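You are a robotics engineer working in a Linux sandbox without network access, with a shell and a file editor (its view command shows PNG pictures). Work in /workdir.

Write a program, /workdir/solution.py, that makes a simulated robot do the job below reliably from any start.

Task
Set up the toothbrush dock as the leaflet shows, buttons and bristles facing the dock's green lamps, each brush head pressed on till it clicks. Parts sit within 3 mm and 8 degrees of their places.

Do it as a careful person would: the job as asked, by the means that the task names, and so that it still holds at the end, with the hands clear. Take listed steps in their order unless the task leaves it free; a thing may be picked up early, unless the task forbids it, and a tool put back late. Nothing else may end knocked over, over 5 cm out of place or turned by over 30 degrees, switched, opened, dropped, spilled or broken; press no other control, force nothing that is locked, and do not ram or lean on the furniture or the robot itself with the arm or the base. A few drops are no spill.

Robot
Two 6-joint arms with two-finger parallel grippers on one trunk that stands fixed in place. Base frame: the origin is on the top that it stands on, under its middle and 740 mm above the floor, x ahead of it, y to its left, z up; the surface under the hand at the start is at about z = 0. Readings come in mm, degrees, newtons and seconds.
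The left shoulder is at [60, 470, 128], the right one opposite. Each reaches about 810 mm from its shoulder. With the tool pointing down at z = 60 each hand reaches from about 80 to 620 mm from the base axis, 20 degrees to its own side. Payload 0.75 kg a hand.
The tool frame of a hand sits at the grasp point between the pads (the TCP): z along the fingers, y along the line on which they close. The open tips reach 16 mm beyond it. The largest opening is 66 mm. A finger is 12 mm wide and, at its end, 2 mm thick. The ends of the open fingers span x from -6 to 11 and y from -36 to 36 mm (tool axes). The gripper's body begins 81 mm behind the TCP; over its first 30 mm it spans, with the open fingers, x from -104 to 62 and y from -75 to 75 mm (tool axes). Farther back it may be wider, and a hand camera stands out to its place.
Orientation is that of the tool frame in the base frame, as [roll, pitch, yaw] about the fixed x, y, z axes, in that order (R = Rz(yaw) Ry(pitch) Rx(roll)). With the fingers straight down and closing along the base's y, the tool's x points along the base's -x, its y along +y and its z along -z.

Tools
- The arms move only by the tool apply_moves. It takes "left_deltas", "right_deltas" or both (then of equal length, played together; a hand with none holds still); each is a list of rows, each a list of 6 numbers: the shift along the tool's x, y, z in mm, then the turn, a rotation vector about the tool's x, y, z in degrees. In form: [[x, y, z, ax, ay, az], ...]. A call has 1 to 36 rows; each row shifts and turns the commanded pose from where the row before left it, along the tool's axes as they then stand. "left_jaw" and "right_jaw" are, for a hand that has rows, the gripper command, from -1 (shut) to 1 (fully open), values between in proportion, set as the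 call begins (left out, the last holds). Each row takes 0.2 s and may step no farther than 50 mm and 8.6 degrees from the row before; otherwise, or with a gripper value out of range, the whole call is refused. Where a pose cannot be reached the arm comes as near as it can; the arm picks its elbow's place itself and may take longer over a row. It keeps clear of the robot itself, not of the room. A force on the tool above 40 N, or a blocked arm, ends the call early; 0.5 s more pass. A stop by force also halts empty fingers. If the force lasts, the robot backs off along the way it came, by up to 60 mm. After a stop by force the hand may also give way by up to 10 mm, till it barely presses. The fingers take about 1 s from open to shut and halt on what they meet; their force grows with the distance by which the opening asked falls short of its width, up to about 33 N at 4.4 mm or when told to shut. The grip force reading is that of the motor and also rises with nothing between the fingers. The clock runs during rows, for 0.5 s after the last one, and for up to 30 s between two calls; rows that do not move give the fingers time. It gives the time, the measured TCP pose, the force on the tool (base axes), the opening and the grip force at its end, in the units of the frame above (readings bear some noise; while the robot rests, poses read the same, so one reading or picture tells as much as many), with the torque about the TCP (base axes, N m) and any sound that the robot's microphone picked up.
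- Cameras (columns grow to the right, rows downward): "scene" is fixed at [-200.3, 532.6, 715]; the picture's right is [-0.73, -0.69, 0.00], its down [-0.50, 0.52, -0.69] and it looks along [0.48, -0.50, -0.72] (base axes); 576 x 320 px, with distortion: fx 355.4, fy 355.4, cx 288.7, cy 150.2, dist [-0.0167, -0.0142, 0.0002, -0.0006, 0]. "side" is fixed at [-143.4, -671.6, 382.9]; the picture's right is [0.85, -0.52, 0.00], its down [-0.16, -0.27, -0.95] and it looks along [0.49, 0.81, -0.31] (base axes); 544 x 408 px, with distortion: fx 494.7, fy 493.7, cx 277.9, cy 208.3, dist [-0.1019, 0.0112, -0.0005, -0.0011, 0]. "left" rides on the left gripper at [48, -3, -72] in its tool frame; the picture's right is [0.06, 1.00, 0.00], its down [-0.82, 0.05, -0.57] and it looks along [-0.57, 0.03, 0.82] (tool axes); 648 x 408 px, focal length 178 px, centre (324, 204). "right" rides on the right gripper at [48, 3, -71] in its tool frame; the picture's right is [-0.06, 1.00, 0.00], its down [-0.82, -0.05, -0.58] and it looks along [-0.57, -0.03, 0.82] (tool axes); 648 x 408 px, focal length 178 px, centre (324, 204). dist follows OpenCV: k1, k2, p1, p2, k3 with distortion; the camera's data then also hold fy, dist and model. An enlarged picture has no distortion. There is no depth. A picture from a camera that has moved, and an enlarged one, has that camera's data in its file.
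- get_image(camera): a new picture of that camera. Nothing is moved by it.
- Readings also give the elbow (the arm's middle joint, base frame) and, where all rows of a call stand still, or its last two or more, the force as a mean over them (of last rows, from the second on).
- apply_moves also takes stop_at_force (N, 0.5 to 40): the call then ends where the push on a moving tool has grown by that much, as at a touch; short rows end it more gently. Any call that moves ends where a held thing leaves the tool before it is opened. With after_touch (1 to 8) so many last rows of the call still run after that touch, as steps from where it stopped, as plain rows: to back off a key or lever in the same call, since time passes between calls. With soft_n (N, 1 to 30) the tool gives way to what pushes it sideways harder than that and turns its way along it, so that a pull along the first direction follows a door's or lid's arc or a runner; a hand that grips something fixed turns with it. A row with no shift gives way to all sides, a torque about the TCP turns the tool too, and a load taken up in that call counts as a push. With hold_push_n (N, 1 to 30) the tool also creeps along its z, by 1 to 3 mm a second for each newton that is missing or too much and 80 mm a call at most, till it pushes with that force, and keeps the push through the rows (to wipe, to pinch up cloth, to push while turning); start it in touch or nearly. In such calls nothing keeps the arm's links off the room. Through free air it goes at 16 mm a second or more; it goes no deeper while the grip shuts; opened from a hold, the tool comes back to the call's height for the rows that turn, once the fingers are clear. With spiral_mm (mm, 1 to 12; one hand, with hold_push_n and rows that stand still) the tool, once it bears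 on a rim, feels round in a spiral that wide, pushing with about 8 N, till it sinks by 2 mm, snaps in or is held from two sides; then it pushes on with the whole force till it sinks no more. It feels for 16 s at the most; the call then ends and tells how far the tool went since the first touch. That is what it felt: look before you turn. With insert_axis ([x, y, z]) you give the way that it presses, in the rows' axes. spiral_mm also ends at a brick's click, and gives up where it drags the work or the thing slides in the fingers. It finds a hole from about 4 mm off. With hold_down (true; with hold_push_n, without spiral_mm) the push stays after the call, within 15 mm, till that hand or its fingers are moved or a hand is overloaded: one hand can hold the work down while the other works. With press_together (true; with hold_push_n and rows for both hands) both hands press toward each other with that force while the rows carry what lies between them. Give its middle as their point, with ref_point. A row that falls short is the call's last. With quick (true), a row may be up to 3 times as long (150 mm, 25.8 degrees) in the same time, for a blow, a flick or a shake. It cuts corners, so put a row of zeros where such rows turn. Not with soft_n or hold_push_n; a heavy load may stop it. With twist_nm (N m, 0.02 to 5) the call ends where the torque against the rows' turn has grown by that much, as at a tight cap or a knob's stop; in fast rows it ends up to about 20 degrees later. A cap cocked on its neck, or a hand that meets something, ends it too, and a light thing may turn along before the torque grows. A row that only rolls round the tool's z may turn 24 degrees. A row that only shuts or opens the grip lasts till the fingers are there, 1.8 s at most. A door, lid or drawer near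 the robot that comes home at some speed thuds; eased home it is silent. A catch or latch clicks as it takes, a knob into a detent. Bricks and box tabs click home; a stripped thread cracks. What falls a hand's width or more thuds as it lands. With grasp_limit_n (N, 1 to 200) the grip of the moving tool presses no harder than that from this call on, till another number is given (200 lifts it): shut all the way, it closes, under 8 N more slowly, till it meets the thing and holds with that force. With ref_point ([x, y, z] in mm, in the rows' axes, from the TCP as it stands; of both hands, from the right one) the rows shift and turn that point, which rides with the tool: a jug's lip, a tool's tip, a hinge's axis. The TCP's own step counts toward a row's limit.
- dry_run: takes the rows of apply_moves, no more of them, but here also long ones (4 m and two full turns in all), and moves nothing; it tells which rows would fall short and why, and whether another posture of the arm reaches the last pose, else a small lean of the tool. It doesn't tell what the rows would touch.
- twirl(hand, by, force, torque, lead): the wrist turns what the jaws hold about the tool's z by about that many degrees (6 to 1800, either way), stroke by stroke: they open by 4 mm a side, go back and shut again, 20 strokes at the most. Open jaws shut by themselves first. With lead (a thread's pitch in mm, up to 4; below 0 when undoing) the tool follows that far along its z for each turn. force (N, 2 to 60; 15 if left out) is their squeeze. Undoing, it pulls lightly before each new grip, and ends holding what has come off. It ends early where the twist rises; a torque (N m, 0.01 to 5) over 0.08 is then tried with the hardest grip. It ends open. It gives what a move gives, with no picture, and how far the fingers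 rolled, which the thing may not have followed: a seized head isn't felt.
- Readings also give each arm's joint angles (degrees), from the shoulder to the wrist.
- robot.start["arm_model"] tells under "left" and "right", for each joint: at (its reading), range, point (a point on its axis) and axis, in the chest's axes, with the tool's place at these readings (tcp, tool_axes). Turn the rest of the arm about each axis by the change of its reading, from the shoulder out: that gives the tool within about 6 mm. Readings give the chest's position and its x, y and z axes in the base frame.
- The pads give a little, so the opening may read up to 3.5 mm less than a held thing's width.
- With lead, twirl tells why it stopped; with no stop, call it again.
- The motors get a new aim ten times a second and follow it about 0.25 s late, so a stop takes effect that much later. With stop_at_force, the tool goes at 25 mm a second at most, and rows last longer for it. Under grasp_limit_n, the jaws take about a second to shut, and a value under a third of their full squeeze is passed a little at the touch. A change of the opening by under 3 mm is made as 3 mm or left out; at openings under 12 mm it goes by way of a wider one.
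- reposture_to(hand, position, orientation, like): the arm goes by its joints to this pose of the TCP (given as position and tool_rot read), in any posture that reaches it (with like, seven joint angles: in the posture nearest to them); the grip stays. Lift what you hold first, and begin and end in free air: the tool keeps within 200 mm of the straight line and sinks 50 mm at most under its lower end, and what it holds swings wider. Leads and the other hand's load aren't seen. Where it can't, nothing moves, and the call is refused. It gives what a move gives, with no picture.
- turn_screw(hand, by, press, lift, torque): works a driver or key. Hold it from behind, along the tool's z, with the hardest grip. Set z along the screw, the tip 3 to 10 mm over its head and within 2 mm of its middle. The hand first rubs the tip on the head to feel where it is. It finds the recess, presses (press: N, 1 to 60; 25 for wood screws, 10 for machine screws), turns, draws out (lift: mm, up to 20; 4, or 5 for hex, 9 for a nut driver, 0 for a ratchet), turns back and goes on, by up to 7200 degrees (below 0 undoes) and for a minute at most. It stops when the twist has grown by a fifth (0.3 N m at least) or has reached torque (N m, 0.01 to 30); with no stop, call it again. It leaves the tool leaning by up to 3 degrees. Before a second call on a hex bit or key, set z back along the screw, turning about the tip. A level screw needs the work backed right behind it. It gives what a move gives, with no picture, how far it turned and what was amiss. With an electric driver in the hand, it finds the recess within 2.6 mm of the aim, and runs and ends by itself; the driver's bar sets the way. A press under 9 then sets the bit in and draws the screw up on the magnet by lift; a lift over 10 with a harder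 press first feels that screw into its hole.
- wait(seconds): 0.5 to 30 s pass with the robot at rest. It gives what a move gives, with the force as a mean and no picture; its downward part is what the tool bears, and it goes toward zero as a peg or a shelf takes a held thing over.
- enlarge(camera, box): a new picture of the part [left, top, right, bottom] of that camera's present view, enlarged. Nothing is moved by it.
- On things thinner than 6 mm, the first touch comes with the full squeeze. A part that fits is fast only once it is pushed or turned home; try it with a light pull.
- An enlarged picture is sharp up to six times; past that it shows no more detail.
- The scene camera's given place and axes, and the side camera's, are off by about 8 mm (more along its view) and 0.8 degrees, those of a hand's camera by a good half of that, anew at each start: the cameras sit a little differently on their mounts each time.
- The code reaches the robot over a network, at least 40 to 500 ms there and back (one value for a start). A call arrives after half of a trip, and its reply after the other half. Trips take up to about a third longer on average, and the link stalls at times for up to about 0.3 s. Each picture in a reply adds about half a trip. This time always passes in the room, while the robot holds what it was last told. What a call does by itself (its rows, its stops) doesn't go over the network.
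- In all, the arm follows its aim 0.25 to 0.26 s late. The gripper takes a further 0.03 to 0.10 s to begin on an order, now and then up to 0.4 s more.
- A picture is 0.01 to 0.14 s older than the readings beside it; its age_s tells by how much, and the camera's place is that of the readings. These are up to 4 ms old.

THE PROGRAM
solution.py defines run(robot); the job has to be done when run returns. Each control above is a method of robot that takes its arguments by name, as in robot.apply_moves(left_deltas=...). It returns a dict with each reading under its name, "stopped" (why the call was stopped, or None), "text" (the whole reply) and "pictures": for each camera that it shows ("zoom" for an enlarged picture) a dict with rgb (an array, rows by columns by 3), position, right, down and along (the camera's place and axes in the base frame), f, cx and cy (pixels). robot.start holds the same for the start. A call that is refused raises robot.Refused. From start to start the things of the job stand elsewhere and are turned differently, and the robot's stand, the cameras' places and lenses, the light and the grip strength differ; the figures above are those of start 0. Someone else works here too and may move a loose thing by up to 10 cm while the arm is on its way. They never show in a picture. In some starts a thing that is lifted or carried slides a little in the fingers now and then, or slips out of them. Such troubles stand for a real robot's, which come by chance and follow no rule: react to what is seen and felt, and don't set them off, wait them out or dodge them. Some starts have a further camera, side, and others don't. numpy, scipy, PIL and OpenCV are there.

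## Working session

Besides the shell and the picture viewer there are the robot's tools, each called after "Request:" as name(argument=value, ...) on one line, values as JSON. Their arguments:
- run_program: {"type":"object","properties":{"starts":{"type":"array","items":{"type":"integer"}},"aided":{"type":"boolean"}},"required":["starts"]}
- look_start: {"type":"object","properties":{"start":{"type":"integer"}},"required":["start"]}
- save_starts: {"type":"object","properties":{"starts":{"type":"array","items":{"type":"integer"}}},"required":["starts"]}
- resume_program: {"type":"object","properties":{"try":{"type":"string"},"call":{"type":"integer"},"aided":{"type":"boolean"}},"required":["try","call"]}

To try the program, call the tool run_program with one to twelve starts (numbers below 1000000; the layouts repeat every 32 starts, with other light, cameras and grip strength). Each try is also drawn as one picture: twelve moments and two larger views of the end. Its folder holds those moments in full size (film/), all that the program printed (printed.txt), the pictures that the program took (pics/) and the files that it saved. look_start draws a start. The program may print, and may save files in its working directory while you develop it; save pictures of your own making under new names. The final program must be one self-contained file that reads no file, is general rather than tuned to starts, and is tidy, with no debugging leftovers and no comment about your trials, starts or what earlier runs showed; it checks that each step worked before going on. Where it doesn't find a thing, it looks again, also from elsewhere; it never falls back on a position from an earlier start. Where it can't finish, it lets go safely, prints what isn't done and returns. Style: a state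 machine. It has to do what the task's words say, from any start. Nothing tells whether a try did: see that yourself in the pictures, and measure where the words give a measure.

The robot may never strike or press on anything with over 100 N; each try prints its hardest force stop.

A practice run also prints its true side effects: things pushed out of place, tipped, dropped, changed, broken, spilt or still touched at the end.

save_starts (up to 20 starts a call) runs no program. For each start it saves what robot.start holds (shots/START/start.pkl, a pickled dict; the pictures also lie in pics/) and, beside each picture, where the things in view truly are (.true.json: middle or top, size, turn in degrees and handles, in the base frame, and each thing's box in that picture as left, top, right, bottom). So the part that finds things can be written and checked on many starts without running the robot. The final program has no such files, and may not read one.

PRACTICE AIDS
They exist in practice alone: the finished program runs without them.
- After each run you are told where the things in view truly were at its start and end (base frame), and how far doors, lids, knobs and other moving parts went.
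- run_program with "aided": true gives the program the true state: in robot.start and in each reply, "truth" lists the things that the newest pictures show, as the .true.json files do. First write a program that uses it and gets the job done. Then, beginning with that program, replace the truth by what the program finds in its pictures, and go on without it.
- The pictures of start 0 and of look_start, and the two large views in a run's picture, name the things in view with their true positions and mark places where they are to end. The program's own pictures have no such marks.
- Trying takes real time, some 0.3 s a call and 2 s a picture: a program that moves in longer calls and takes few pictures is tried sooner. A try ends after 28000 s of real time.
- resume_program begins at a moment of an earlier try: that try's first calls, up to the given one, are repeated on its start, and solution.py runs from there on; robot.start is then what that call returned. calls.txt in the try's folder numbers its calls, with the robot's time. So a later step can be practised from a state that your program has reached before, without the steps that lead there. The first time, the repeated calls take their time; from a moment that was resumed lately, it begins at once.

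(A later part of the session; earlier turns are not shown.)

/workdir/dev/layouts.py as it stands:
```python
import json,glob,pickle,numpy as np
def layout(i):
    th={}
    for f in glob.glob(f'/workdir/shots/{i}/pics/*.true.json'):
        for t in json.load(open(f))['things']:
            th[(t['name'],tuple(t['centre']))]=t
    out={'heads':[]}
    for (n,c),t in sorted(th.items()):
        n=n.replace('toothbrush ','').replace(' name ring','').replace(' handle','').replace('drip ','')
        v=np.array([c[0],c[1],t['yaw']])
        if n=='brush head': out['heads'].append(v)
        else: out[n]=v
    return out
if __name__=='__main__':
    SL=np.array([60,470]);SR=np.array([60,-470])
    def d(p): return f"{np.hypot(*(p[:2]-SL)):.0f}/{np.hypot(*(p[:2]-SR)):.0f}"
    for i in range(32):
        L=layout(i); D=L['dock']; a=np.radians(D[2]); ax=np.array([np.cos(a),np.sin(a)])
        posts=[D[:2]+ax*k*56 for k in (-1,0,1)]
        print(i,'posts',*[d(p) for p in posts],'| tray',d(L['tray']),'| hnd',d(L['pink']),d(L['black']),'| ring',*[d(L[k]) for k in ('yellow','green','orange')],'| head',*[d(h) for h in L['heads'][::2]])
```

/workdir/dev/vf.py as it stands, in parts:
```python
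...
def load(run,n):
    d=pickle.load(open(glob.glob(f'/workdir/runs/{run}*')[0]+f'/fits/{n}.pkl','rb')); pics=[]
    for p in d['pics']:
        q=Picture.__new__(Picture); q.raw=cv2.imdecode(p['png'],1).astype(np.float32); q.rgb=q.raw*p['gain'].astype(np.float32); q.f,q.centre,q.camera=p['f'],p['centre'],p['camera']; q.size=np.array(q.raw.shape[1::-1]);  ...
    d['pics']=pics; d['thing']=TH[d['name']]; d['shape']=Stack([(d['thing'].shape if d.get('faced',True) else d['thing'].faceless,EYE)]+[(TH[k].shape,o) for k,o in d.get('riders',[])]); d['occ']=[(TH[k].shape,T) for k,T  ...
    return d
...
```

```bash
cd /workdir/dev && cat > /tmp/l.py <<'E'
from layouts import layout
import numpy as np, pickle
np.set_printoptions(precision=0,suppress=True,linewidth=200)
for i in (3,17):
    L=layout(i); print(i)
    for k,v in L.items():
        if k=='heads': continue
        a=[np.degrees(np.arctan2(v[1]-s,v[0]-60)) for s in (470,-470)]; d=[np.hypot(v[1]-s,v[0]-60) for s in (470,-470)]
        print('  ',k,v,'bearing',np.round(a),'dist',np.round(d))
s=pickle.load(open('/workdir/shots/3/start.pkl','rb'))
for j in s['arm_model']['left']['joints'] if isinstance(s['arm_model']['left'],dict) and 'joints' in s['arm_model']['left'] else [s['arm_model']['left']]: print(j)
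E
cp /tmp/l.py t60.py; python3 t60.py; cat m5_arm.py
```

```text
3
   black [ 254.  400. -133.] bearing [-20.  77.] dist [206. 891.]
   tray [  11.  271. -168.] bearing [-104.   94.] dist [205. 743.]
   green [-80.  76. 158.] bearing [-110.  104.] dist [418. 564.]
   handle block [ 231.  339. -111.] bearing [-37.  78.] dist [215. 827.]
   orange [   1. -159.  128.] bearing [-95. 101.] dist [632. 317.]
   peg board [ 195. -191.  -90.] bearing [-78.  64.] dist [675. 310.]
   pink [208. 278. -97.] bearing [-52.  79.] dist [242. 763.]
   teal [ 231.  339. -103.] bearing [-37.  78.] dist [215. 827.]
   dock [181.  71.  14.] bearing [-73.  77.] dist [417. 554.]
   yellow [-144.  -42.   60.] bearing [-112.  115.] dist [551. 474.]
17
   black [225. 390. -77.] bearing [-26.  79.] dist [183. 876.]
   tray [-102.  254. -151.] bearing [-127.  103.] dist [270. 742.]
   green [  69. -271.  -16.] bearing [-89.  87.] dist [741. 199.]
   handle block [262. 337. -55.] bearing [-33.  76.] dist [242. 832.]
   leaflet [472.  92. -91.] bearing [-43.  54.] dist [559. 697.]
   orange [ 185.  -43. -167.] bearing [-76.  74.] dist [528. 445.]
   peg board [ 250. -188.  -97.] bearing [-74.  56.] dist [685. 340.]
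   pink [299. 283. -41.] bearing [-38.  72.] dist [303. 790.]
   teal [262. 337. -47.] bearing [-33.  76.] dist [242. 832.]
   dock [ 110.  126. -178.] bearing [-82.  85.] dist [348. 598.]
   yellow [ -37. -207.  -47.] bearing [-98. 110.] dist [684. 280.]
{'at': [11.49, -13.79, 0.0, 82.65, 0.17, 111.76, 11.48], 'range': [[-175.0, 175.0], [-104.0, 70.0], [0.0, 0.0], [2.0, 178.0], [-175.0, 175.0], [-105.0, 126.0], [-175.0, 175.0]], 'point': [[60.0, 470.0, -48.0], [60.0, 470.0, 0.0], [60.0, 470.0, 0.0], [46.6, 472.7, 305.6], [229.4, 435.6, 377.7], [320.8, 417.0, 413.8], [319.6, 416.9, 309.1]], 'axis': [[0.0, 0.0, -1.0], [0.1992, 0.98, 0.0], [0.0, 0.0, 0.0], [0.1992, 0.98, 0.0], [-0.914, 0.1858, -0.3608], [0.2002, 0.9798, -0.0027], [0.0111, 0.0005, 0.9999]], 'slides': [False, False, False, False, False, False, False], 'tcp': [318.6, 416.9, 214.1], 'tool_axes': [[-0.9999, 0.0004, 0.0103], [0.0004, 1.0, -0.0005], [-0.0103, -0.0005, -0.9999]]}
from m4_parts import *  # BUILD-DROP
from m0_dev import *  # BUILD-DROP
# ---------------------------------------------------------------- arms and their calibration

PLAY = np.array([0.1, 0.2, 0.38, 0.18, 0.24, 0.12])         # degrees by which a moving joint trails its command
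PLAY_PER_LOAD = np.array([0, 0.075, 0, 0, 0, 0])            # and so many more for each N m that it bears
SAG = np.array([0, 0.12, 0.055, 0.8, 0.25, 0])              # degrees by which it gives way for each N m
REST_SCATTER = spread_of(0.1, 0.3, 0.22, 0.2, 0.25, 0.15)     # degrees by which it comes to rest off the expected place
STIFFNESS = np.array([0.75, 4.6, 3.9, 0.7, 0.65, 0.2])      # N m per degree
ARM_DOUBT = np.array([4, 4, 4, 0.5, 0.5, 0.5] + [2.2] * 6 + [0.01, 0.15, 0.15, 0.3, 0.3, 0.01] + [0.9, 0.9, 0.9, 0.4, 0.4, 0.4])
CAMERA_NOISE = spread_of(0.5, 0.5, 0.5, 0.12, 0.12, 0.12)
FULL_OPENING = 66.0
TOUCH = 8.0   # newtons upward that are more than the joints' friction shows


class Interrupted(Exception):
    """A move ended before its last row, or the thing in the hand is gone."""


class Arm:
    """An arm: where its fingers and camera truly are, and moves that allow for the play in its joints."""

    def __init__(self, robot, side):
        self.robot, self.side = robot, side
        self.load, self.in_hand, self.held_width = None, None, 0.0
        self.heard_click, self.mount_readings = False, []
        self.take(robot.start)
        self.resync()
        self.posture_in(Picture(robot.start["pictures"][side]))
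        self.eye = self.mount   # the camera, seen from the fingers
        self.set_errors(np.zeros(len(ARM_DOUBT)))

    @property
    def mount(self):
        """Where the readings put the camera on the hand."""
        return step_of(np.median(self.mount_readings, 0))

    def posture_in(self, pic):
        """The joint angles at which a picture was taken."""
        self.mount_readings.append(six(inv(fk(self.side, self.q)) @ pic.given))
        return ik(self.side, pic.given @ inv(self.mount))

    def set_errors(self, errors):
        """Errors of the base's pose, the joints' zeros, their sag under weight, and the camera's mount."""
        self.errors = errors
        self.base = pose(SHOULDER[self.side]) @ step_of(errors[:6]) @ pose(-SHOULDER[self.side])
        self.wrist = self.eye @ step_of(errors[18:])

    def bent(self, q):
        return q + self.errors[6:12] + self.errors[12:18] * weight_torques(self.side, q)

    def camera_at(self, q):
        return self.base @ fk(self.side, self.bent(q)) @ self.wrist

    def tool_at(self, q):
        return self.camera_at(q) @ inv(self.eye)

    def joints_for(self, T):
        q = ik(self.side, inv(self.base) @ T @ self.eye @ inv(self.wrist)) - self.errors[6:12]
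        return q - self.errors[12:18] * weight_torques(self.side, q)

    def camera_rates(self, q):
        """How the camera's pose, in its own axes, changes with each of the errors."""
        camera = fk(self.side, self.bent(q)) @ self.wrist
        joints = adjoint(pose(R=camera[:3, :3].T)) @ jacobian(self.side, self.bent(q), camera[:3, 3])
        return np.hstack([adjoint(inv(camera) @ pose(SHOULDER[self.side])), joints, joints * weight_torques(self.side, q), np.eye(6)])

    @property
    def tool(self):
        return self.tool_at(self.q)

    @property
    def dropped(self):
        return self.load is not None and self.opening < self.held_width - max(1.5, 0.35 * self.held_width)

    @property
    def lead(self):
        """By how much the command has to be ahead of the goal, for the joints' play and their sag."""
        torques = weight_torques(self.side, self.goal)
        return self.leaning * (PLAY + PLAY_PER_LOAD * np.abs(torques)) - SAG * torques

    def take(self, reply):
        turn = Rotation.from_euler("xyz", reply[self.side + "_tool_rot"], degrees=True)
        self.q = ik(self.side, pose(reply[self.side + "_position"], turn.as_matrix()))
        self.opening = float(reply[self.side + "_gripper_width"])
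        self.force = np.array(reply[self.side + "_force"], float)
        if self.load:
            self.load.put(self.tool @ self.in_hand)
        self.listen(reply)

    def listen(self, reply):
        self.heard_click |= any("heard" in line and ("snap" in line or "click" in line) for line in reply["text"].splitlines())

    def resync(self):
        """Takes the command to stand where the arm does."""
        self.command, self.goal, self.leaning, self.trim = self.q.copy(), self.q.copy(), np.zeros(6), np.zeros(6)
        J = jacobian(self.side, self.q, np.zeros(3))
        self.command_doubt = 36 * J @ REST_SCATTER @ J.T

    def send(self, commands, opening=None, **options):
        """Plays a list of joint commands as rows."""
        rows = []
        for command in commands:
            whole = six(inv(fk(self.side, self.command)) @ fk(self.side, command))
            parts = 1 + int(max(np.linalg.norm(whole[:3]) / 45, np.linalg.norm(whole[3:]) / 8.2))
            poses = fk(self.side, np.linspace(self.command, command, parts + 1))
            rows += six(inv(poses[:-1]) @ poses[1:]).tolist()
            self.command = np.array(command)
        if opening is not None:
            options[self.side + "_jaw"] = float(np.clip(2 * opening / FULL_OPENING - 1, -1, 1))
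        for first in range(0, len(rows), 36):
            reply = self.robot.apply_moves(**{self.side + "_deltas": rows[first:first + 36]}, **options)
            self.take(reply)
            trace_move(self, reply, len(rows))  # DEV
            if reply["stopped"] or "out of reach" in reply["text"]:
                self.resync()
                raise Interrupted(reply["stopped"] or "a pose was out of reach")
            if self.dropped:
                self.goal = self.command - self.lead - self.trim
                raise Interrupted("the fingers are empty")

    def follow(self, path, pace=30.0, **options):
        """Goes through a list of joint angles at so many mm a row, each joint led by its play."""
        commands = []
        for q in path:
            ends = fk(self.side, np.linspace(self.goal, q, 5))
            steps = six(inv(ends[:-1]) @ ends[1:])
            length = max(np.linalg.norm(steps[:, :3], axis=1).sum() / pace, np.linalg.norm(steps[:, 3:], axis=1).sum() / min(7.0, pace / 2))
            for point in np.linspace(self.goal, q, 2 + int(length))[1:]:
                self.leaning = np.clip(self.leaning + 20 * (point - self.goal), -1, 1)
                self.goal = point
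                commands.append(point + self.lead + self.trim)
        self.send(commands + commands[-1:], **options)

    def travel(self, path, pace=30.0, **options):
        """A move through free air; what is left of the way then shows where the command truly stands."""
        self.trim = np.zeros(6)
        self.follow(path, pace, **options)
        J = jacobian(self.side, self.q, np.zeros(3))
        noise = J @ REST_SCATTER @ J.T
        gain = self.command_doubt @ np.linalg.inv(self.command_doubt + noise)
        self.command = self.command + np.linalg.solve(J, gain @ J @ np.clip(self.q - self.goal, -3, 3))
        self.command_doubt = (np.eye(6) - gain) @ self.command_doubt + 0.002 * noise

    def correct(self, gain, goal=None):
        """Takes part of what the joints still lack into the next commands."""
        self.trim = self.trim + gain * np.clip((self.goal if goal is None else goal) - self.q, -1.5, 1.5)

    def slide(self, *ends, pace=15.0, **options):
        """Takes the tool along straight ways from the last goal through these poses."""
        poses = [self.tool_at(self.goal)]
        for end in ends:
            way = six(inv(poses[-1]) @ end)
            count = 1 + int(max(np.linalg.norm(way[:3]) / (0.95 * pace), np.linalg.norm(way[3:]) / 6))
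            poses += [poses[-1] @ step_of(way * k / count) for k in range(1, count + 1)]
        path = self.joints_for(np.array(poses[1:]))
        self.check_reach(path)
        self.follow(path, pace, **options)

    def check_reach(self, path):
        """Refuses a way through nearby poses on which a joint would pass its limit or have to swing round."""
        if joint_room(path).min() < -0.4 or np.abs(np.diff(np.vstack([self.goal, path]), axis=0)).max() > 45:
            raise Interrupted("the way is out of reach")

    def settle(self, T, tolerance, point=(0, 0, 0), tries=4, rise=10.0):
        """Comes to rest at a pose from above, every joint leaning the way that it will go on; the miss counts at a point of the tool."""
        above, q = path = self.joints_for(np.array([shifted(T, rise * UP), T]))
        self.check_reach(path)
        way = np.where(q < above, -1, 1) * np.maximum(np.abs(q - above), 0.25)
        for attempt in range(tries):
            self.follow([q - way, q], 6.0)
            miss = np.r_[carry(self.tool, point) - carry(T, point), six(self.tool @ inv(T))[3:]]
            trace("settle", miss, self.goal - self.q)  # DEV
            if max(np.linalg.norm(miss[:2]), abs(miss[2]) / 3, np.linalg.norm(miss[3:])) < tolerance or self.force[2] > TOUCH + 3:
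                return
            if attempt < tries - 1:
                self.correct(0.7 if attempt == 0 else 0.45)

    def push(self, T, force, point):
        """Aims at a pose, with the joints' commands so far ahead that the tool pushes with this force at a point."""
        ahead = np.degrees(jacobian(self.side, self.q, point)[:3].T @ force) / 1000 / STIFFNESS
        self.goal = self.joints_for(T)
        self.send(list(np.linspace(self.command, self.goal + self.lead + self.trim + ahead, 4)[[1, 2, 3, 3]]))

    def relax(self):
        """Brings the command back to where the arm stands, so that it stops pressing."""
        self.goal, self.leaning, self.trim = self.q.copy(), np.zeros(6), np.zeros(6)
        self.send(list(np.linspace(self.command, self.goal + self.lead, 3)[1:]))

    def set_opening(self, opening, **options):
        self.send([self.command] * 5, opening, **options)


class Calibration:
    """Fits the errors of both arms, and the places of the things that they saw, to all sightings at once."""

    def __init__(self, arms):
        self.arms, self.marks, self.sightings = arms, [], []
        self.cov = np.diag(np.tile(ARM_DOUBT ** 2, len(arms)))

    def _rates(self, arm, q, seen, mark):
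        rates = np.zeros((6, len(self.arms) * len(ARM_DOUBT) + 3 * len(self.marks)))
        first = self.arms.index(arm) * len(ARM_DOUBT)
        rates[:, first:first + len(ARM_DOUBT)] = adjoint(inv(seen)) @ arm.camera_rates(q)
        if mark is not None:
            first = len(self.arms) * len(ARM_DOUBT) + 3 * mark
            rates[:, first:first + 3] = -np.eye(6)[:, [0, 1, 5]]
        return rates

    def doubt(self, arm, q, T, mark=None, last_view=None):
        """Covariance, in a thing's axes, of where it appears to this arm's camera, given its mark or its last view."""
        seen = inv(arm.camera_at(q)) @ T
        rates = self._rates(arm, q, seen, mark)
        if mark is None and last_view:
            rates -= self._rates(*last_view, inv(last_view[0].camera_at(last_view[1])) @ T, None)
        return rates @ self.cov @ rates.T + 2 * moved_spread(inv(seen), CAMERA_NOISE)

    def add(self, arm, q, fit, mark=None):
        """Takes in the sighting of a thing that stands on the table, and returns the number of its mark."""
        seen = inv(arm.camera_at(q)) @ fit.T
        if mark is None:
            mark = len(self.marks)
            self.marks.append(upright(*fit.T[:2, 3], 0, yaw_of(fit.T)))
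        info = fit.info / 1.5
        weight = info @ np.linalg.inv(np.eye(6) + moved_spread(inv(seen), CAMERA_NOISE) @ info)
        self.sightings.append((arm, q, seen, (weight + weight.T) / 2 / max(1.0, fit.miss / 0.33) ** 6, mark))
        for _ in range(3):
            self._improve()
        return mark

    def _improve(self):
        errors = np.concatenate([arm.errors for arm in self.arms] + [np.zeros(3 * len(self.marks))])
        prior = np.concatenate([np.tile(ARM_DOUBT ** -2, len(self.arms)), np.full(3 * len(self.marks), 1e-6)])
        normal, pull = np.diag(prior), prior * errors
        for arm, q, seen, weight, mark in self.sightings:
            miss, rates = six(inv(self.marks[mark]) @ arm.camera_at(q) @ seen), self._rates(arm, q, seen, mark)
            normal += rates.T @ weight @ rates
            pull += rates.T @ weight @ miss
        self.cov = np.linalg.inv(normal)
        errors -= self.cov @ pull
        for k, arm in enumerate(self.arms):
            arm.set_errors(errors[k * len(ARM_DOUBT):(k + 1) * len(ARM_DOUBT)])
        for k, (x, y, yaw) in enumerate(errors[len(self.arms) * len(ARM_DOUBT):].reshape(-1, 3)):
            self.marks[k] = self.marks[k] @ upright(x, y, 0, yaw)
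```

```bash
cd /workdir && ls runs | head -30; ls runs | wc -l; for d in $(ls -d runs/00[1-9]_* runs/01[0-9]_* 2>/dev/null); do n=$(grep -c -i "posture\|itself\|reach" $d/printed.txt 2>/dev/null); [ "$n" != "0" ] && echo $d $n; done; ls -la dev/x*.py dev/probe*.py dev/p?.py
```

```text
003_start0
004_start19
004_start25
004_start27
004_start30
004_start4
004_start40
004_start57
004_start8
005_start0
006_start0
007_start15
007_start19
007_start6
008_start0
009_start0
010_start0
011_start0
012_start3
013_start0
014_start0
015_start0
016_start0
017_start0
018_start0
019_start0
020_start0
021_start0
021_start4
021_start5
93
-rw-r--r-- 1 agent agent  5546 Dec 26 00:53 dev/p1.py
-rw-r--r-- 1 agent agent  5843 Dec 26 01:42 dev/p2.py
-rw-r--r-- 1 agent agent  1120 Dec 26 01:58 dev/p3.py
-rw-r--r-- 1 agent agent 13997 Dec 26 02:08 dev/p4.py
-rw-r--r-- 1 agent agent 13251 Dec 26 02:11 dev/p5.py
-rw-r--r-- 1 agent agent  2818 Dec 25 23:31 dev/probe2.py
-rw-r--r-- 1 agent agent  2871 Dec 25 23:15 dev/probe_lib.py
-rw-r--r-- 1 agent agent    52 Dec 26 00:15 dev/x1.py
-rw-r--r-- 1 agent agent  1572 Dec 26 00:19 dev/x2.py
-rw-r--r-- 1 agent agent  1908 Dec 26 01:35 dev/x3.py
-rw-r--r-- 1 agent agent   934 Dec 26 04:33 dev/x4.py
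-rw-r--r-- 1 agent agent   128 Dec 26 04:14 dev/x4a.py
-rw-r--r-- 1 agent agent   932 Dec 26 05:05 dev/x5.py
```

```bash
cd /workdir && ls runs | tr '\n' ' '; echo; grep -il "dry_run\|posture" runs/*/printed.txt runs/*/calls.txt 2>/dev/null | head; cat dev/x3.py; echo ----; cat dev/x2.py; ls /workdir
```

```text
003_start0 004_start19 004_start25 004_start27 004_start30 004_start4 004_start40 004_start57 004_start8 005_start0 006_start0 007_start15 007_start19 007_start6 008_start0 009_start0 010_start0 011_start0 012_start3 013_start0 014_start0 015_start0 016_start0 017_start0 018_start0 019_start0 020_start0 021_start0 021_start4 021_start5 021_start7 022_start0 022_start4 022_start5 022_start7 023_start1 023_start2 023_start5 023_start6 023_start8 023_start9 024_start10 024_start11 024_start12 024_start13 024_start8 024_start9 025_start11 026_start11 027_start13 027_start8 027_start9 028_start10 028_start11 028_start12 028_start14 029_start10 029_start11 029_start14 030_start10 030_start11 030_start12 030_start14 030_start15 030_start16 030_start18 030_start19 031_start16 032_start15 032_start16 032_start20 032_start21 032_start23 032_start24 032_start25 032_start26 033_start17 034_start21 034_start22 034_start25 034_start27 034_start28 034_start29 034_start30 034_start31 035_start21 035_start32 035_start33 035_start34 035_start36 035_start37 035_start38 035_start39 
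runs/005_start0/calls.txt
runs/010_start0/calls.txt
runs/011_start0/calls.txt
runs/012_start3/calls.txt
runs/014_start0/calls.txt
def _insert(self):
    arm, part = self.plan.arm, self.step.part
    last = {}
    take = arm.take
    def take2(reply): last['r'] = reply; take(reply)
    arm.take = take2
    def log(tag):
        r = last['r']; F = np.array(r[arm.side + '_force']); M = np.array(r[arm.side + '_moment'])
        J = jacobian(arm.side, arm.q, fk(arm.side, arm.q)[:3, 3])
        tau = np.degrees(J[:3].T @ F) / 1000 + J[3:].T @ M
        trace('P', tag, 'off', six(inv(self.goal()) @ part.T), 'F', F, 'tau', tau, 'dq', arm.command - arm.q, 'w', arm.opening)
        np.save(f'p{_N["call"]}.npy', np.r_[tau, arm.command - arm.q, arm.q, F, M])
    arm.slide(self.aim(19.0), 4.0); log('19')
    for h in (16, 13, 11):
        arm.slide(self.aim(h), 4.0); log(h)
    for force in (3, 6, 9, 12, 15, 18, 21, 24, 27, 30, 33):
        push = arm.yielding(-force * self.goal()[:3, 2], self.goal()[:3, 3])
        try: arm.send(list(np.linspace(arm.command, arm.joints_for(self.aim(self.height())) + arm.lead + push, 4)[[1, 2, 3, 3]]))
        except Interrupted as e: trace('int', e); break
        log(force)
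        if force % 6 == 0:
            r = self.robot.get_image(camera='side' if 'side' in self.robot.start['pictures'] else 'scene')
            trace('truth', [(x['name'], x['centre'], x['tilt'], x['foot_top_z']) for x in r['truth'] if 'black' in x['name'] or 'head' in x['name'] and x['centre'][2] > 150])
        if 'heard' in last['r']['text']: print(last['r']['text']); break
    arm.relax(); log('relax')
    arm.load = None; arm.set_opening(36); self.rise(arm, 88, 12)
    r = self.robot.get_image(camera='side'); trace('truth', [(x['name'], x['centre'], x['tilt'], x['foot_top_z']) for x in r['truth'] if 'black' in x['name'] or 'head' in x['name'] and x['centre'][2] > 150])
    self.remeasure(arm, part, loose_spread(part.T, 1.0, 2.0, 1.0, 1.5))
    self.step.judge()
    return State.DONE
Job.insert = _insert
----
def _probe(self):
    arm=self.arms[0]
    arm.travel([self.lookout(arm, PARKING)], 36.0)
    arm.travel([arm.joints_for(pose((330,470,250),tool_down(180,0)))], 36.0)
    start=fk('left',arm.command); rec=[]
    for z in (10,60,130,200,270,330):
      for head in (180,90,-90,15):
        for tilt in (-25,0,25):
            Ts=[pose((60+r,470,z),tool_down(head,tilt)) for r in range(290,-1,-10)]
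            q=ik('left',np.array(Ts)); ok=joint_room(q)>0
            if not ok.any(): trace(z,head,tilt,'none'); continue
            Ts=[T for T,o in zip(Ts,ok) if o]; q=q[ok]
            way=[fk('left',arm.command+(q[0]-arm.command)*k/5) for k in range(5)]+Ts
            rows=[six(inv(a)@b).tolist() for a,b in zip(way,way[1:])]
            try: r=self.robot.dry_run(left_deltas=rows)
            except self.robot.Refused as e: trace('refused',e); continue
            txt=' | '.join(l for l in r['text'].splitlines() if not l.startswith(('t:','left_','right_','chest')))
            trace(z,head,tilt,'r from',Ts[0][0,3]-60,'to',Ts[-1][0,3]-60,txt[:330]); rec.append((z,head,tilt,q,txt))
    pickle.dump(rec,open('rec.pkl','wb'))
    # the pole's base from a few sides
    for p,h,t in (((190,150,250),-135,-5),((150,200,300),180,10),((200,120,200),30,-10)):
        q=arm.joints_for(pose(p,tool_down(h,t)))
        if joint_room(q)>0:
            arm.travel([q],36.); pic=self.eyes.picture(arm,box_corners((160,160,160),(0,0,60)))
            pickle.dump((pic.raw,pic.f,pic.centre,pic.camera),open(f'pole{p[0]}.pkl','wb'))
    return State.DONE
Job.raise_hands=_probe
dev
pics
runs
shots
solution.py
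start0
```

```bash
cd /workdir && for r in 005_start0 010_start0 011_start0 012_start3 014_start0; do echo == $r; ls runs/$r; wc -l runs/$r/printed.txt runs/$r/log.txt 2>/dev/null; done; head -c 3500 runs/005_start0/printed.txt; echo; echo ......; head -c 3000 runs/010_start0/printed.txt runs/010_start0/log.txt
```

```text
== 005_start0
calls.txt
film
film.png
log.txt
pics
printed.txt
rec.pkl
solution.py
    0 runs/005_start0/printed.txt
   93 runs/005_start0/log.txt
   93 total
== 010_start0
calls.txt
film
film.png
log.txt
pics
printed.txt
rec.pkl
solution.py
    0 runs/010_start0/printed.txt
   74 runs/010_start0/log.txt
   74 total
== 011_start0
calls.txt
dry.pkl
film
film.png
log.txt
pics
printed.txt
rec.pkl
solution.py
   0 runs/011_start0/printed.txt
  10 runs/011_start0/log.txt
  10 total
== 012_start3
calls.txt
film
film.png
log.txt
pics
printed.txt
rec.pkl
solution.py
   0 runs/012_start3/printed.txt
  26 runs/012_start3/log.txt
  26 total
== 014_start0
calls.txt
film
film.png
log.txt
pics
pole150.pkl
pole190.pkl
pole200.pkl
printed.txt
rec.pkl
solution.py
    1 runs/014_start0/printed.txt
   78 runs/014_start0/log.txt
   79 total

......
==> runs/010_start0/printed.txt <==

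==> runs/010_start0/log.txt <==
 l 1.1 q [-20.77  -7.93  85.15   0.   102.78 -20.77] err [-0.04  0.81 -0.52  0.1  -0.26  0.08] F [2.5, -1.2, 1.2] 66.0 
 r 2.8 q [55.49  6.08 76.32  0.   97.6  55.49] err [ 0.24  0.65 -0.41  0.02  0.26  0.04] F [2.3, 3.0, 0.9] 66.0 
 r 6.3 q [  0.   -21.71 101.93   0.    99.78   0.  ] err [-0.8   0.43  0.1   0.81 -0.52 -0.47] F [1.0, -0.7, 0.9] 66.0 
 l 7.8 q [  0.   -16.16  97.15   0.    99.01   0.  ] err [-0.22  0.5  -0.26 -0.1   0.06 -0.34] F [2.7, -0.7, 1.4] 66.0 
{'stopped': None, 'text': "left hand would fall short: row 1 (row 1: the arm would meet the robot's body; short by 18.0 mm and 6.0 degrees; no clear posture reaches the last pose from here; it does with the tool turned by [8.0, 13.0, 0.0] degrees about the base axes)", 'left hand would fall short': "row 1 (row 1: the arm would meet the robot's body; short by 18.0 mm and 6.0 degrees; no clear posture reaches the last pose from here; it does with the tool turned by [8.0, 13.0, 0.0] degrees about the base axes)", 'truth': [{'name': 'toothbrush dock', 'centre': [295.0, 64.0, 21.0], 'size': [200.0, 85.0, 42.0], 'yaw': -103.0, 'tilt': 0, 'foot_top_z': [0.0, 42.0]}, {'name': 'drip tray', 'centre': [89.0, 240.0, 8.0], 'size': [172.0, 56.0, 16.0], 'yaw': 147.0, 'tilt': 0, 'foot_top_z': [0.0, 16.0]}, {'name': 'pink toothbrush handle', 'centre': [293.0, 256.0, 93.0], 'size': [28.0, 28.0, 175.0], 'yaw': -81.0, 'tilt': 0, 'foot_top_z': [5.0, 180.0]}, {'name': 'yellow name ring', 'centre': [64.0, -146.0, 5.0], 'size': [23.0, 23.0, 9.0], 'yaw': 52.0, 'tilt': 0, 'foot_top_z': [0.0, 9.0]}, {'name': 'black toothbrush handle', 'centre': [305.0, 386.0, 93.0], 'size': [28.0, 28.0, 175.0], 'yaw': -117.0, 'tilt': 0, 'foot_top_z': [5.0, 180.0]}, {'name': 'green name ring', 'centre': [212.0, -292.0,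 5.0], 'size': [23.0, 23.0, 9.0], 'yaw': 86.0, 'tilt': 0, 'foot_top_z': [0.0, 9.0]}, {'name': 'teal toothbrush handle', 'centre': [299.0, 321.0, 93.0], 'size': [28.0, 28.0, 175.0], 'yaw': -87.0, 'tilt': 0, 'foot_top_z': [5.0, 180.0]}, {'name': 'orange name ring', 'centre': [105.0, -25.0, 5.0], 'size': [23.0, 23.0, 9.0], 'yaw': -150.0, 'tilt': 0, 'foot_top_z': [0.0, 9.0]}, {'name': 'brush head', 'centre': [309.0, -103.0, 50.0], 'size': [15.0, 19.0, 76.0], 'yaw': -120.0, 'tilt': 0, 'foot_top_z': [12.0, 88.0]}, {'name': 'brush head', 'centre': [282.0, -151.0, 50.0], 'size': [15.0, 19.0, 76.0], 'yaw': -120.0, 'tilt': 0, 'foot_top_z': [12.0, 88.0]}, {'name': 'brush head', 'centre': [255.0, -199.0, 50.0], 'size': [15.0, 19.0, 76.0], 'yaw': -120.0, 'tilt': 0, 'foot_top_z': [12.0, 88.0]}, {'name': 'handle block', 'centre': [299.0, 321.0, 12.0], 'size': [200.0, 56.0, 24.0], 'yaw': -95.0, 'tilt': 0, 'foot_top_z': [0.0, 24.0]}, {'name': 'peg board', 'centre': [284.0, -152.0, 14.0], 'size': [170.0, 50.0, 28.0], 'yaw': -120.0, 'tilt': 0, 'foot_top_z': [0.0, 28.0]}], 'pictures': {}}
{'stopped': None, 'text': "left hand would fall short: row 1 (row 1: the arm would meet the robot's body; short by 90.0 mm and 15.0 degrees; no cl
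```

```bash
cd /workdir && head -c 3500 runs/011_start0/printed.txt; echo; echo .....; head -c 5000 runs/012_start3/printed.txt; echo; cut -c1-200 runs/012_start3/calls.txt | head -30
```

```text
.....

1 1.2 s apply_moves
2 4.5 s apply_moves
3 8.5 s apply_moves
4 11.3 s apply_moves
5 11.4 s dry_run
6 11.4 s dry_run
7 11.5 s dry_run
8 11.6 s dry_run
9 11.6 s dry_run
10 11.7 s dry_run
11 11.8 s dry_run
12 11.8 s dry_run
13 11.9 s dry_run
14 12.0 s dry_run
15 12.1 s dry_run
16 12.1 s dry_run
17 12.2 s dry_run
18 12.3 s dry_run
19 12.3 s dry_run
20 12.4 s dry_run
21 12.5 s dry_run
22 12.5 s dry_run
23 12.9 s get_image
24 13.0 s get_image
```

```bash
cd /workdir && cut -c1-330 runs/012_start3/log.txt; echo; cut -c1-260 runs/011_start0/log.txt; tail -40 runs/012_start3/solution.py | cut -c1-220
```

```text
 l 1.2 q [-20.77  -7.93  85.15   0.   102.78 -20.77] err [ 0.22 -0.31 -0.24 -0.09  0.2   0.4 ] F [0.7, -0.3, 0.8] 66.0 
 r 4.5 q [55.49  6.08 76.32  0.   97.6  55.49] err [ 0.26 -0.2   0.98 -0.71 -0.29 -0.02] F [-0.9, -2.3, -1.2] 66.0 
 r 8.5 q [-10.49 -15.31  96.37   0.    98.94 -10.49] err [-0.29  0.36 -0.43  0.02 -0.03 -0.18] F [2.7, -0.1, 1.6] 66.0 
 l 11.3 q [-70. -20. 100.   0. 100.   0.] err [-0.42  0.56  0.06  0.7   0.08 -0.7 ] F [-0.5, -2.0, 1.6] 66.0 
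dry -80 left hand would fall short: row 1 (row 1: the arm would meet the robot's body; short by 16.0 mm and 4.0 degrees; no clear posture reaches the last pose from here; it does with the tool turned by [-3.0, 15.0, 0.0] degrees about the base axes)
dry -85 left hand would fall short: row 1 (row 1: the arm would meet the robot's body; short by 38.0 mm and 9.0 degrees; no clear posture reaches the last pose from here; it does with the tool turned by [-1.0, 15.0, 0.0] degrees about the base axes)
dry -90 left hand would fall short: row 1 (row 1: the arm would meet the robot's body; short by 60.0 mm and 14.0 degrees; no clear posture reaches the last pose from here; it does with the tool turned by [0.0, 30.0, 0.0] degrees about the base axes)
dry -100 left hand would fall short: row 1 (row 1: the arm would meet the robot's body; short by 102.0 mm and 23.0 degrees; no clear posture reaches the last pose from here)
dry -110 left hand would fall short: row 1 (row 1: the arm would meet the robot's body; short by 143.0 mm and 34.0 degrees; no clear posture reaches the last pose from here)
dry -120 left hand would fall short: row 1 (row 1: the arm would meet the robot's body; short by 183.0 mm and 44.0 degrees; no clear posture reaches the last pose from here)
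dry -135 left hand would fall short: row 1 (row 1: the arm would meet the robot's body; short by 238.0 mm and 58.0 degrees; no clear posture reaches the last pose from here)
dry -150 left hand would fall short: row 1 (row 1: the arm would meet the robot's body; short by 288.0 mm and 72.0 degrees; no clear posture reaches the last pose from here)
dry -170 left hand would fall short: row 1 (row 1: the arm would meet the robot's body; short by 344.0 mm and 90.0 degrees; no clear posture reaches the last pose from here)
dry 80 left hand would fall short: row 1 (row 1: the arm would meet the robot's body; short by 132.0 mm and 41.0 degrees; no clear posture reaches the last pose from here; it does with the tool turned by [5.0, 30.0, 0.0] degrees about the base axes)
dry 100 left hand would fall short: row 1 (row 1: the arm would meet the robot's body; short by 226.0 mm and 77.0 degrees; no clear posture reaches the last pose from here)
dry 130 left hand would fall short: row 1 (row 1: the arm would meet the robot's body; short by 396.0 mm and 129.0 degrees; no clear posture reaches the last pose from here)
dry 160 left hand would fall short: row 1 (row 1: the arm would meet the robot's body; short by 399.0 mm and 115.0 degrees; no clear posture reaches the last pose from here)
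band [-70, 30, 60, 0, 90, 0] left hand would fall short: row 16, 17, 18, 19, 20, 21, 22, 23, 24, 25, 26, 27, 28, 29, 30, 31, 32, 33 (row 16: the arm would meet the robot's body; short by 13.0 mm and 1.0 degrees; no clear posture reaches the last pose from here)
band [-70, -60, 120, 0, 100, 0] left hand would fall short: row 15, 16, 17, 18, 19, 21, 22, 23, 24, 25, 26, 27, 28, 29, 30, 31, 32, 33 (row 15: the arm would meet the robot's body; short by 4.0 mm and 2.0 degrees; no clear posture reaches the last pose from here; it does with the tool turned by [5.0, 13.0, -5.0] degrees about th
band [-70, -70, 60, 0, 60, 0] left hand would fall short: row 6, 7, 8, 9, 10, 11, 12, 13, 14, 15, 16, 17, 18, 19, 20, 21, 22, 23, 24, 25, 26, 27, 28, 29, 30, 31, 32, 33 (row 6: the arm would meet the robot's body; short by 35.0 mm and 7.0 degrees; no clear posture reaches the last pose from here; it does with the tool turned by 
band [-70, 0, 10, 0, 60, 0] left hand would fall short: row 15, 16, 17, 18, 19, 20, 21, 22, 23, 24, 25, 26, 27, 28, 29, 30, 31, 32, 33 (row 15: the arm would meet the robot's body; short by 11.0 mm and 2.0 degrees; no clear posture reaches the last pose from here)
band [-70, 60, 50, 0, 60, 0] left hand would fall short: row 16, 17, 18, 19, 20, 21, 22, 23, 24, 25, 26, 27, 28, 29, 30, 31, 32, 33 (row 16: the arm would meet the robot's body; short by 11.0 mm and 1.0 degrees; no clear posture reaches the last pose from here)
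refused -85 it found no way there; nothing moved
refused -100 it found no way there; nothing moved
refused -120 it found no way there; nothing moved
refused -140 it found no way there; nothing moved

 l 1.1 q [-20.77  -7.93  85.15   0.   102.78 -20.77] err [-0.04  0.81 -0.52  0.1  -0.26  0.08] F [2.5, -1.2, 1.2] 66.0 
 r 2.8 q [55.49  6.08 76.32  0.   97.6  55.49] err [ 0.24  0.65 -0.41  0.02  0.26  0.04] F [2.3, 3.0, 0.9] 66.0 
 r 6.9 q [-10.49 -15.31  96.37   0.    98.94 -10.49] err [-0.84  0.67  0.34  0.93 -0.53 -0.5 ] F [2.1, 0.6, 0.4] 66.0 
 l 9.1 q [ 10.49 -15.31  96.37   0.    98.94  10.49] err [ 0.08  0.57 -0.56 -0.22  0.45  0.05] F [1.3, 0.6, 1.9] 66.0 
 l 12.1 q [-42.51  -5.73  86.66   0.    99.06 -42.51] err [-0.2  -0.15  0.36  0.3   0.06  0.15] F [-1.4, 1.1, -1.8] 66.0 
left 0 115.91315054893494
 l 120.0 q [ 10.49 -15.31  96.37   0.    98.94  10.49] err [ 0.14  0.36 -0.1  -0.24  0.09  0.  ] F [2.6, 1.0, 0.8] 66.0 
 r 123.0 q [42.51 -5.73 86.66  0.   99.06 42.51] err [-0.12 -1.01  1.16  0.37 -0.49 -0.07] F [-2.4, -1.5, -2.0] 66.0 
right 0 46.73255801200867
 r 170.5 q [-10.49 -15.31  96.37   0.    98.94 -10.49] err [-1.02  0.24  0.6   1.13 -0.31 -0.75] F [2.1, -0.8, 0.5] 66.0 
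        r=s.r.get_image(camera=cam) if box is None else s.r.enlarge(camera=cam,box=[float(x) for x in box])
        p=r['pictures']['zoom' if box is not None else cam]
        REC.append(dict(tag=tag,pic=p,cam=cam,box=box,cmd=dict(s.cmd),r={k:v for k,v in s.last.items() if k!='pictures'},truth=r.get('truth')))
        return p
    def zoom(s,h,X,pad=14,tag=''):
        p0=s.r.start['pictures'][h]
        if h in s.cmd:
            C=read(s.last,h)@inv(read(s.r.start,h))
            p=dict(p0,position=carry(C,p0['position']),**{k:C[:3,:3]@p0[k] for k in('right','down','along')})
        else: p=p0
        H,W=p0['rgb'].shape[:2]
        uv=proj(p,X); lo=uv.min(0)-pad; hi=uv.max(0)+pad; c=(lo+hi)/2
        w=min(W,max(hi[0]-lo[0],(hi[1]-lo[1])*W/H,W/6)); hh=w*H/W
        a=np.clip(c[0]-w/2,0,W-w); b=np.clip(c[1]-hh/2,0,H-hh)
        return s.pic(h,[a,b,a+w,b+hh],tag)
    def save(s): pickle.dump(dict(rec=REC,start=s.r.start),open('rec.pkl','wb'))
def thing(r,name): 
    t=[t for t in r['truth'] if name in t['name']][0]; return upright(t['centre'][0],t['centre'][1],0,t['yaw'])
def corners(sx,sy,z0,z1): return np.array([[a*sx/2,b*sy/2,z] for a in(-1,1) for b in(-1,1) for z in(z0,z1)])
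def run(robot):
    p=P(robot)
    p.go('left',[350,360,300],tool_down(180)); p.go('right',[280,-150,260],tool_down(180))
    p.go('right',[330,-520,280],tool_down(180))
    h='left'
    q=np.array([-70,-20,100,0,100,0.]); r=p.goq(h,q); 
    for a in(-80,-85,-90,-100,-110,-120,-135,-150,-170,80,100,130,160):
        q2=q.copy(); q2[0]=a
        t=robot.dry_run(left_deltas=[six(inv(fk(h,q))@fk(h,q2)).tolist()])['text']; log('dry',a,t)
    for qq in([-70,30,60,0,90,0],[-70,-60,120,0,100,0],[-70,-70,60,0,60,0],[-70,0,10,0,60,0],[-70,60,50,0,60,0]):
        q1=np.array(qq,float); qs=[q+(q1-q)*k/12 for k in range(13)]+[q1+[-2*k,0,0,0,0,0] for k in range(1,22)]
        Ts=[fk(h,x) for x in qs]
        log('band',qq,robot.dry_run(left_deltas=[six(inv(a)@b).tolist() for a,b in zip(Ts,Ts[1:])])['text'])
    for a in(-85,-100,-120,-140):
        q2=q.copy(); q2[0]=a; T=fk(h,q2)
        try:
            r=robot.reposture_to(hand=h,position=T[:3,3].tolist(),orientation=Rotation.from_matrix(T[:3,:3]).as_euler('xyz',degrees=True).tolist())
            log('rep',a,r['text'][:900]); p.pic('scene')
        except robot.Refused as e: log('refused',a,e)
    p.pic('scene'); p.pic('side')
    p.save()
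```

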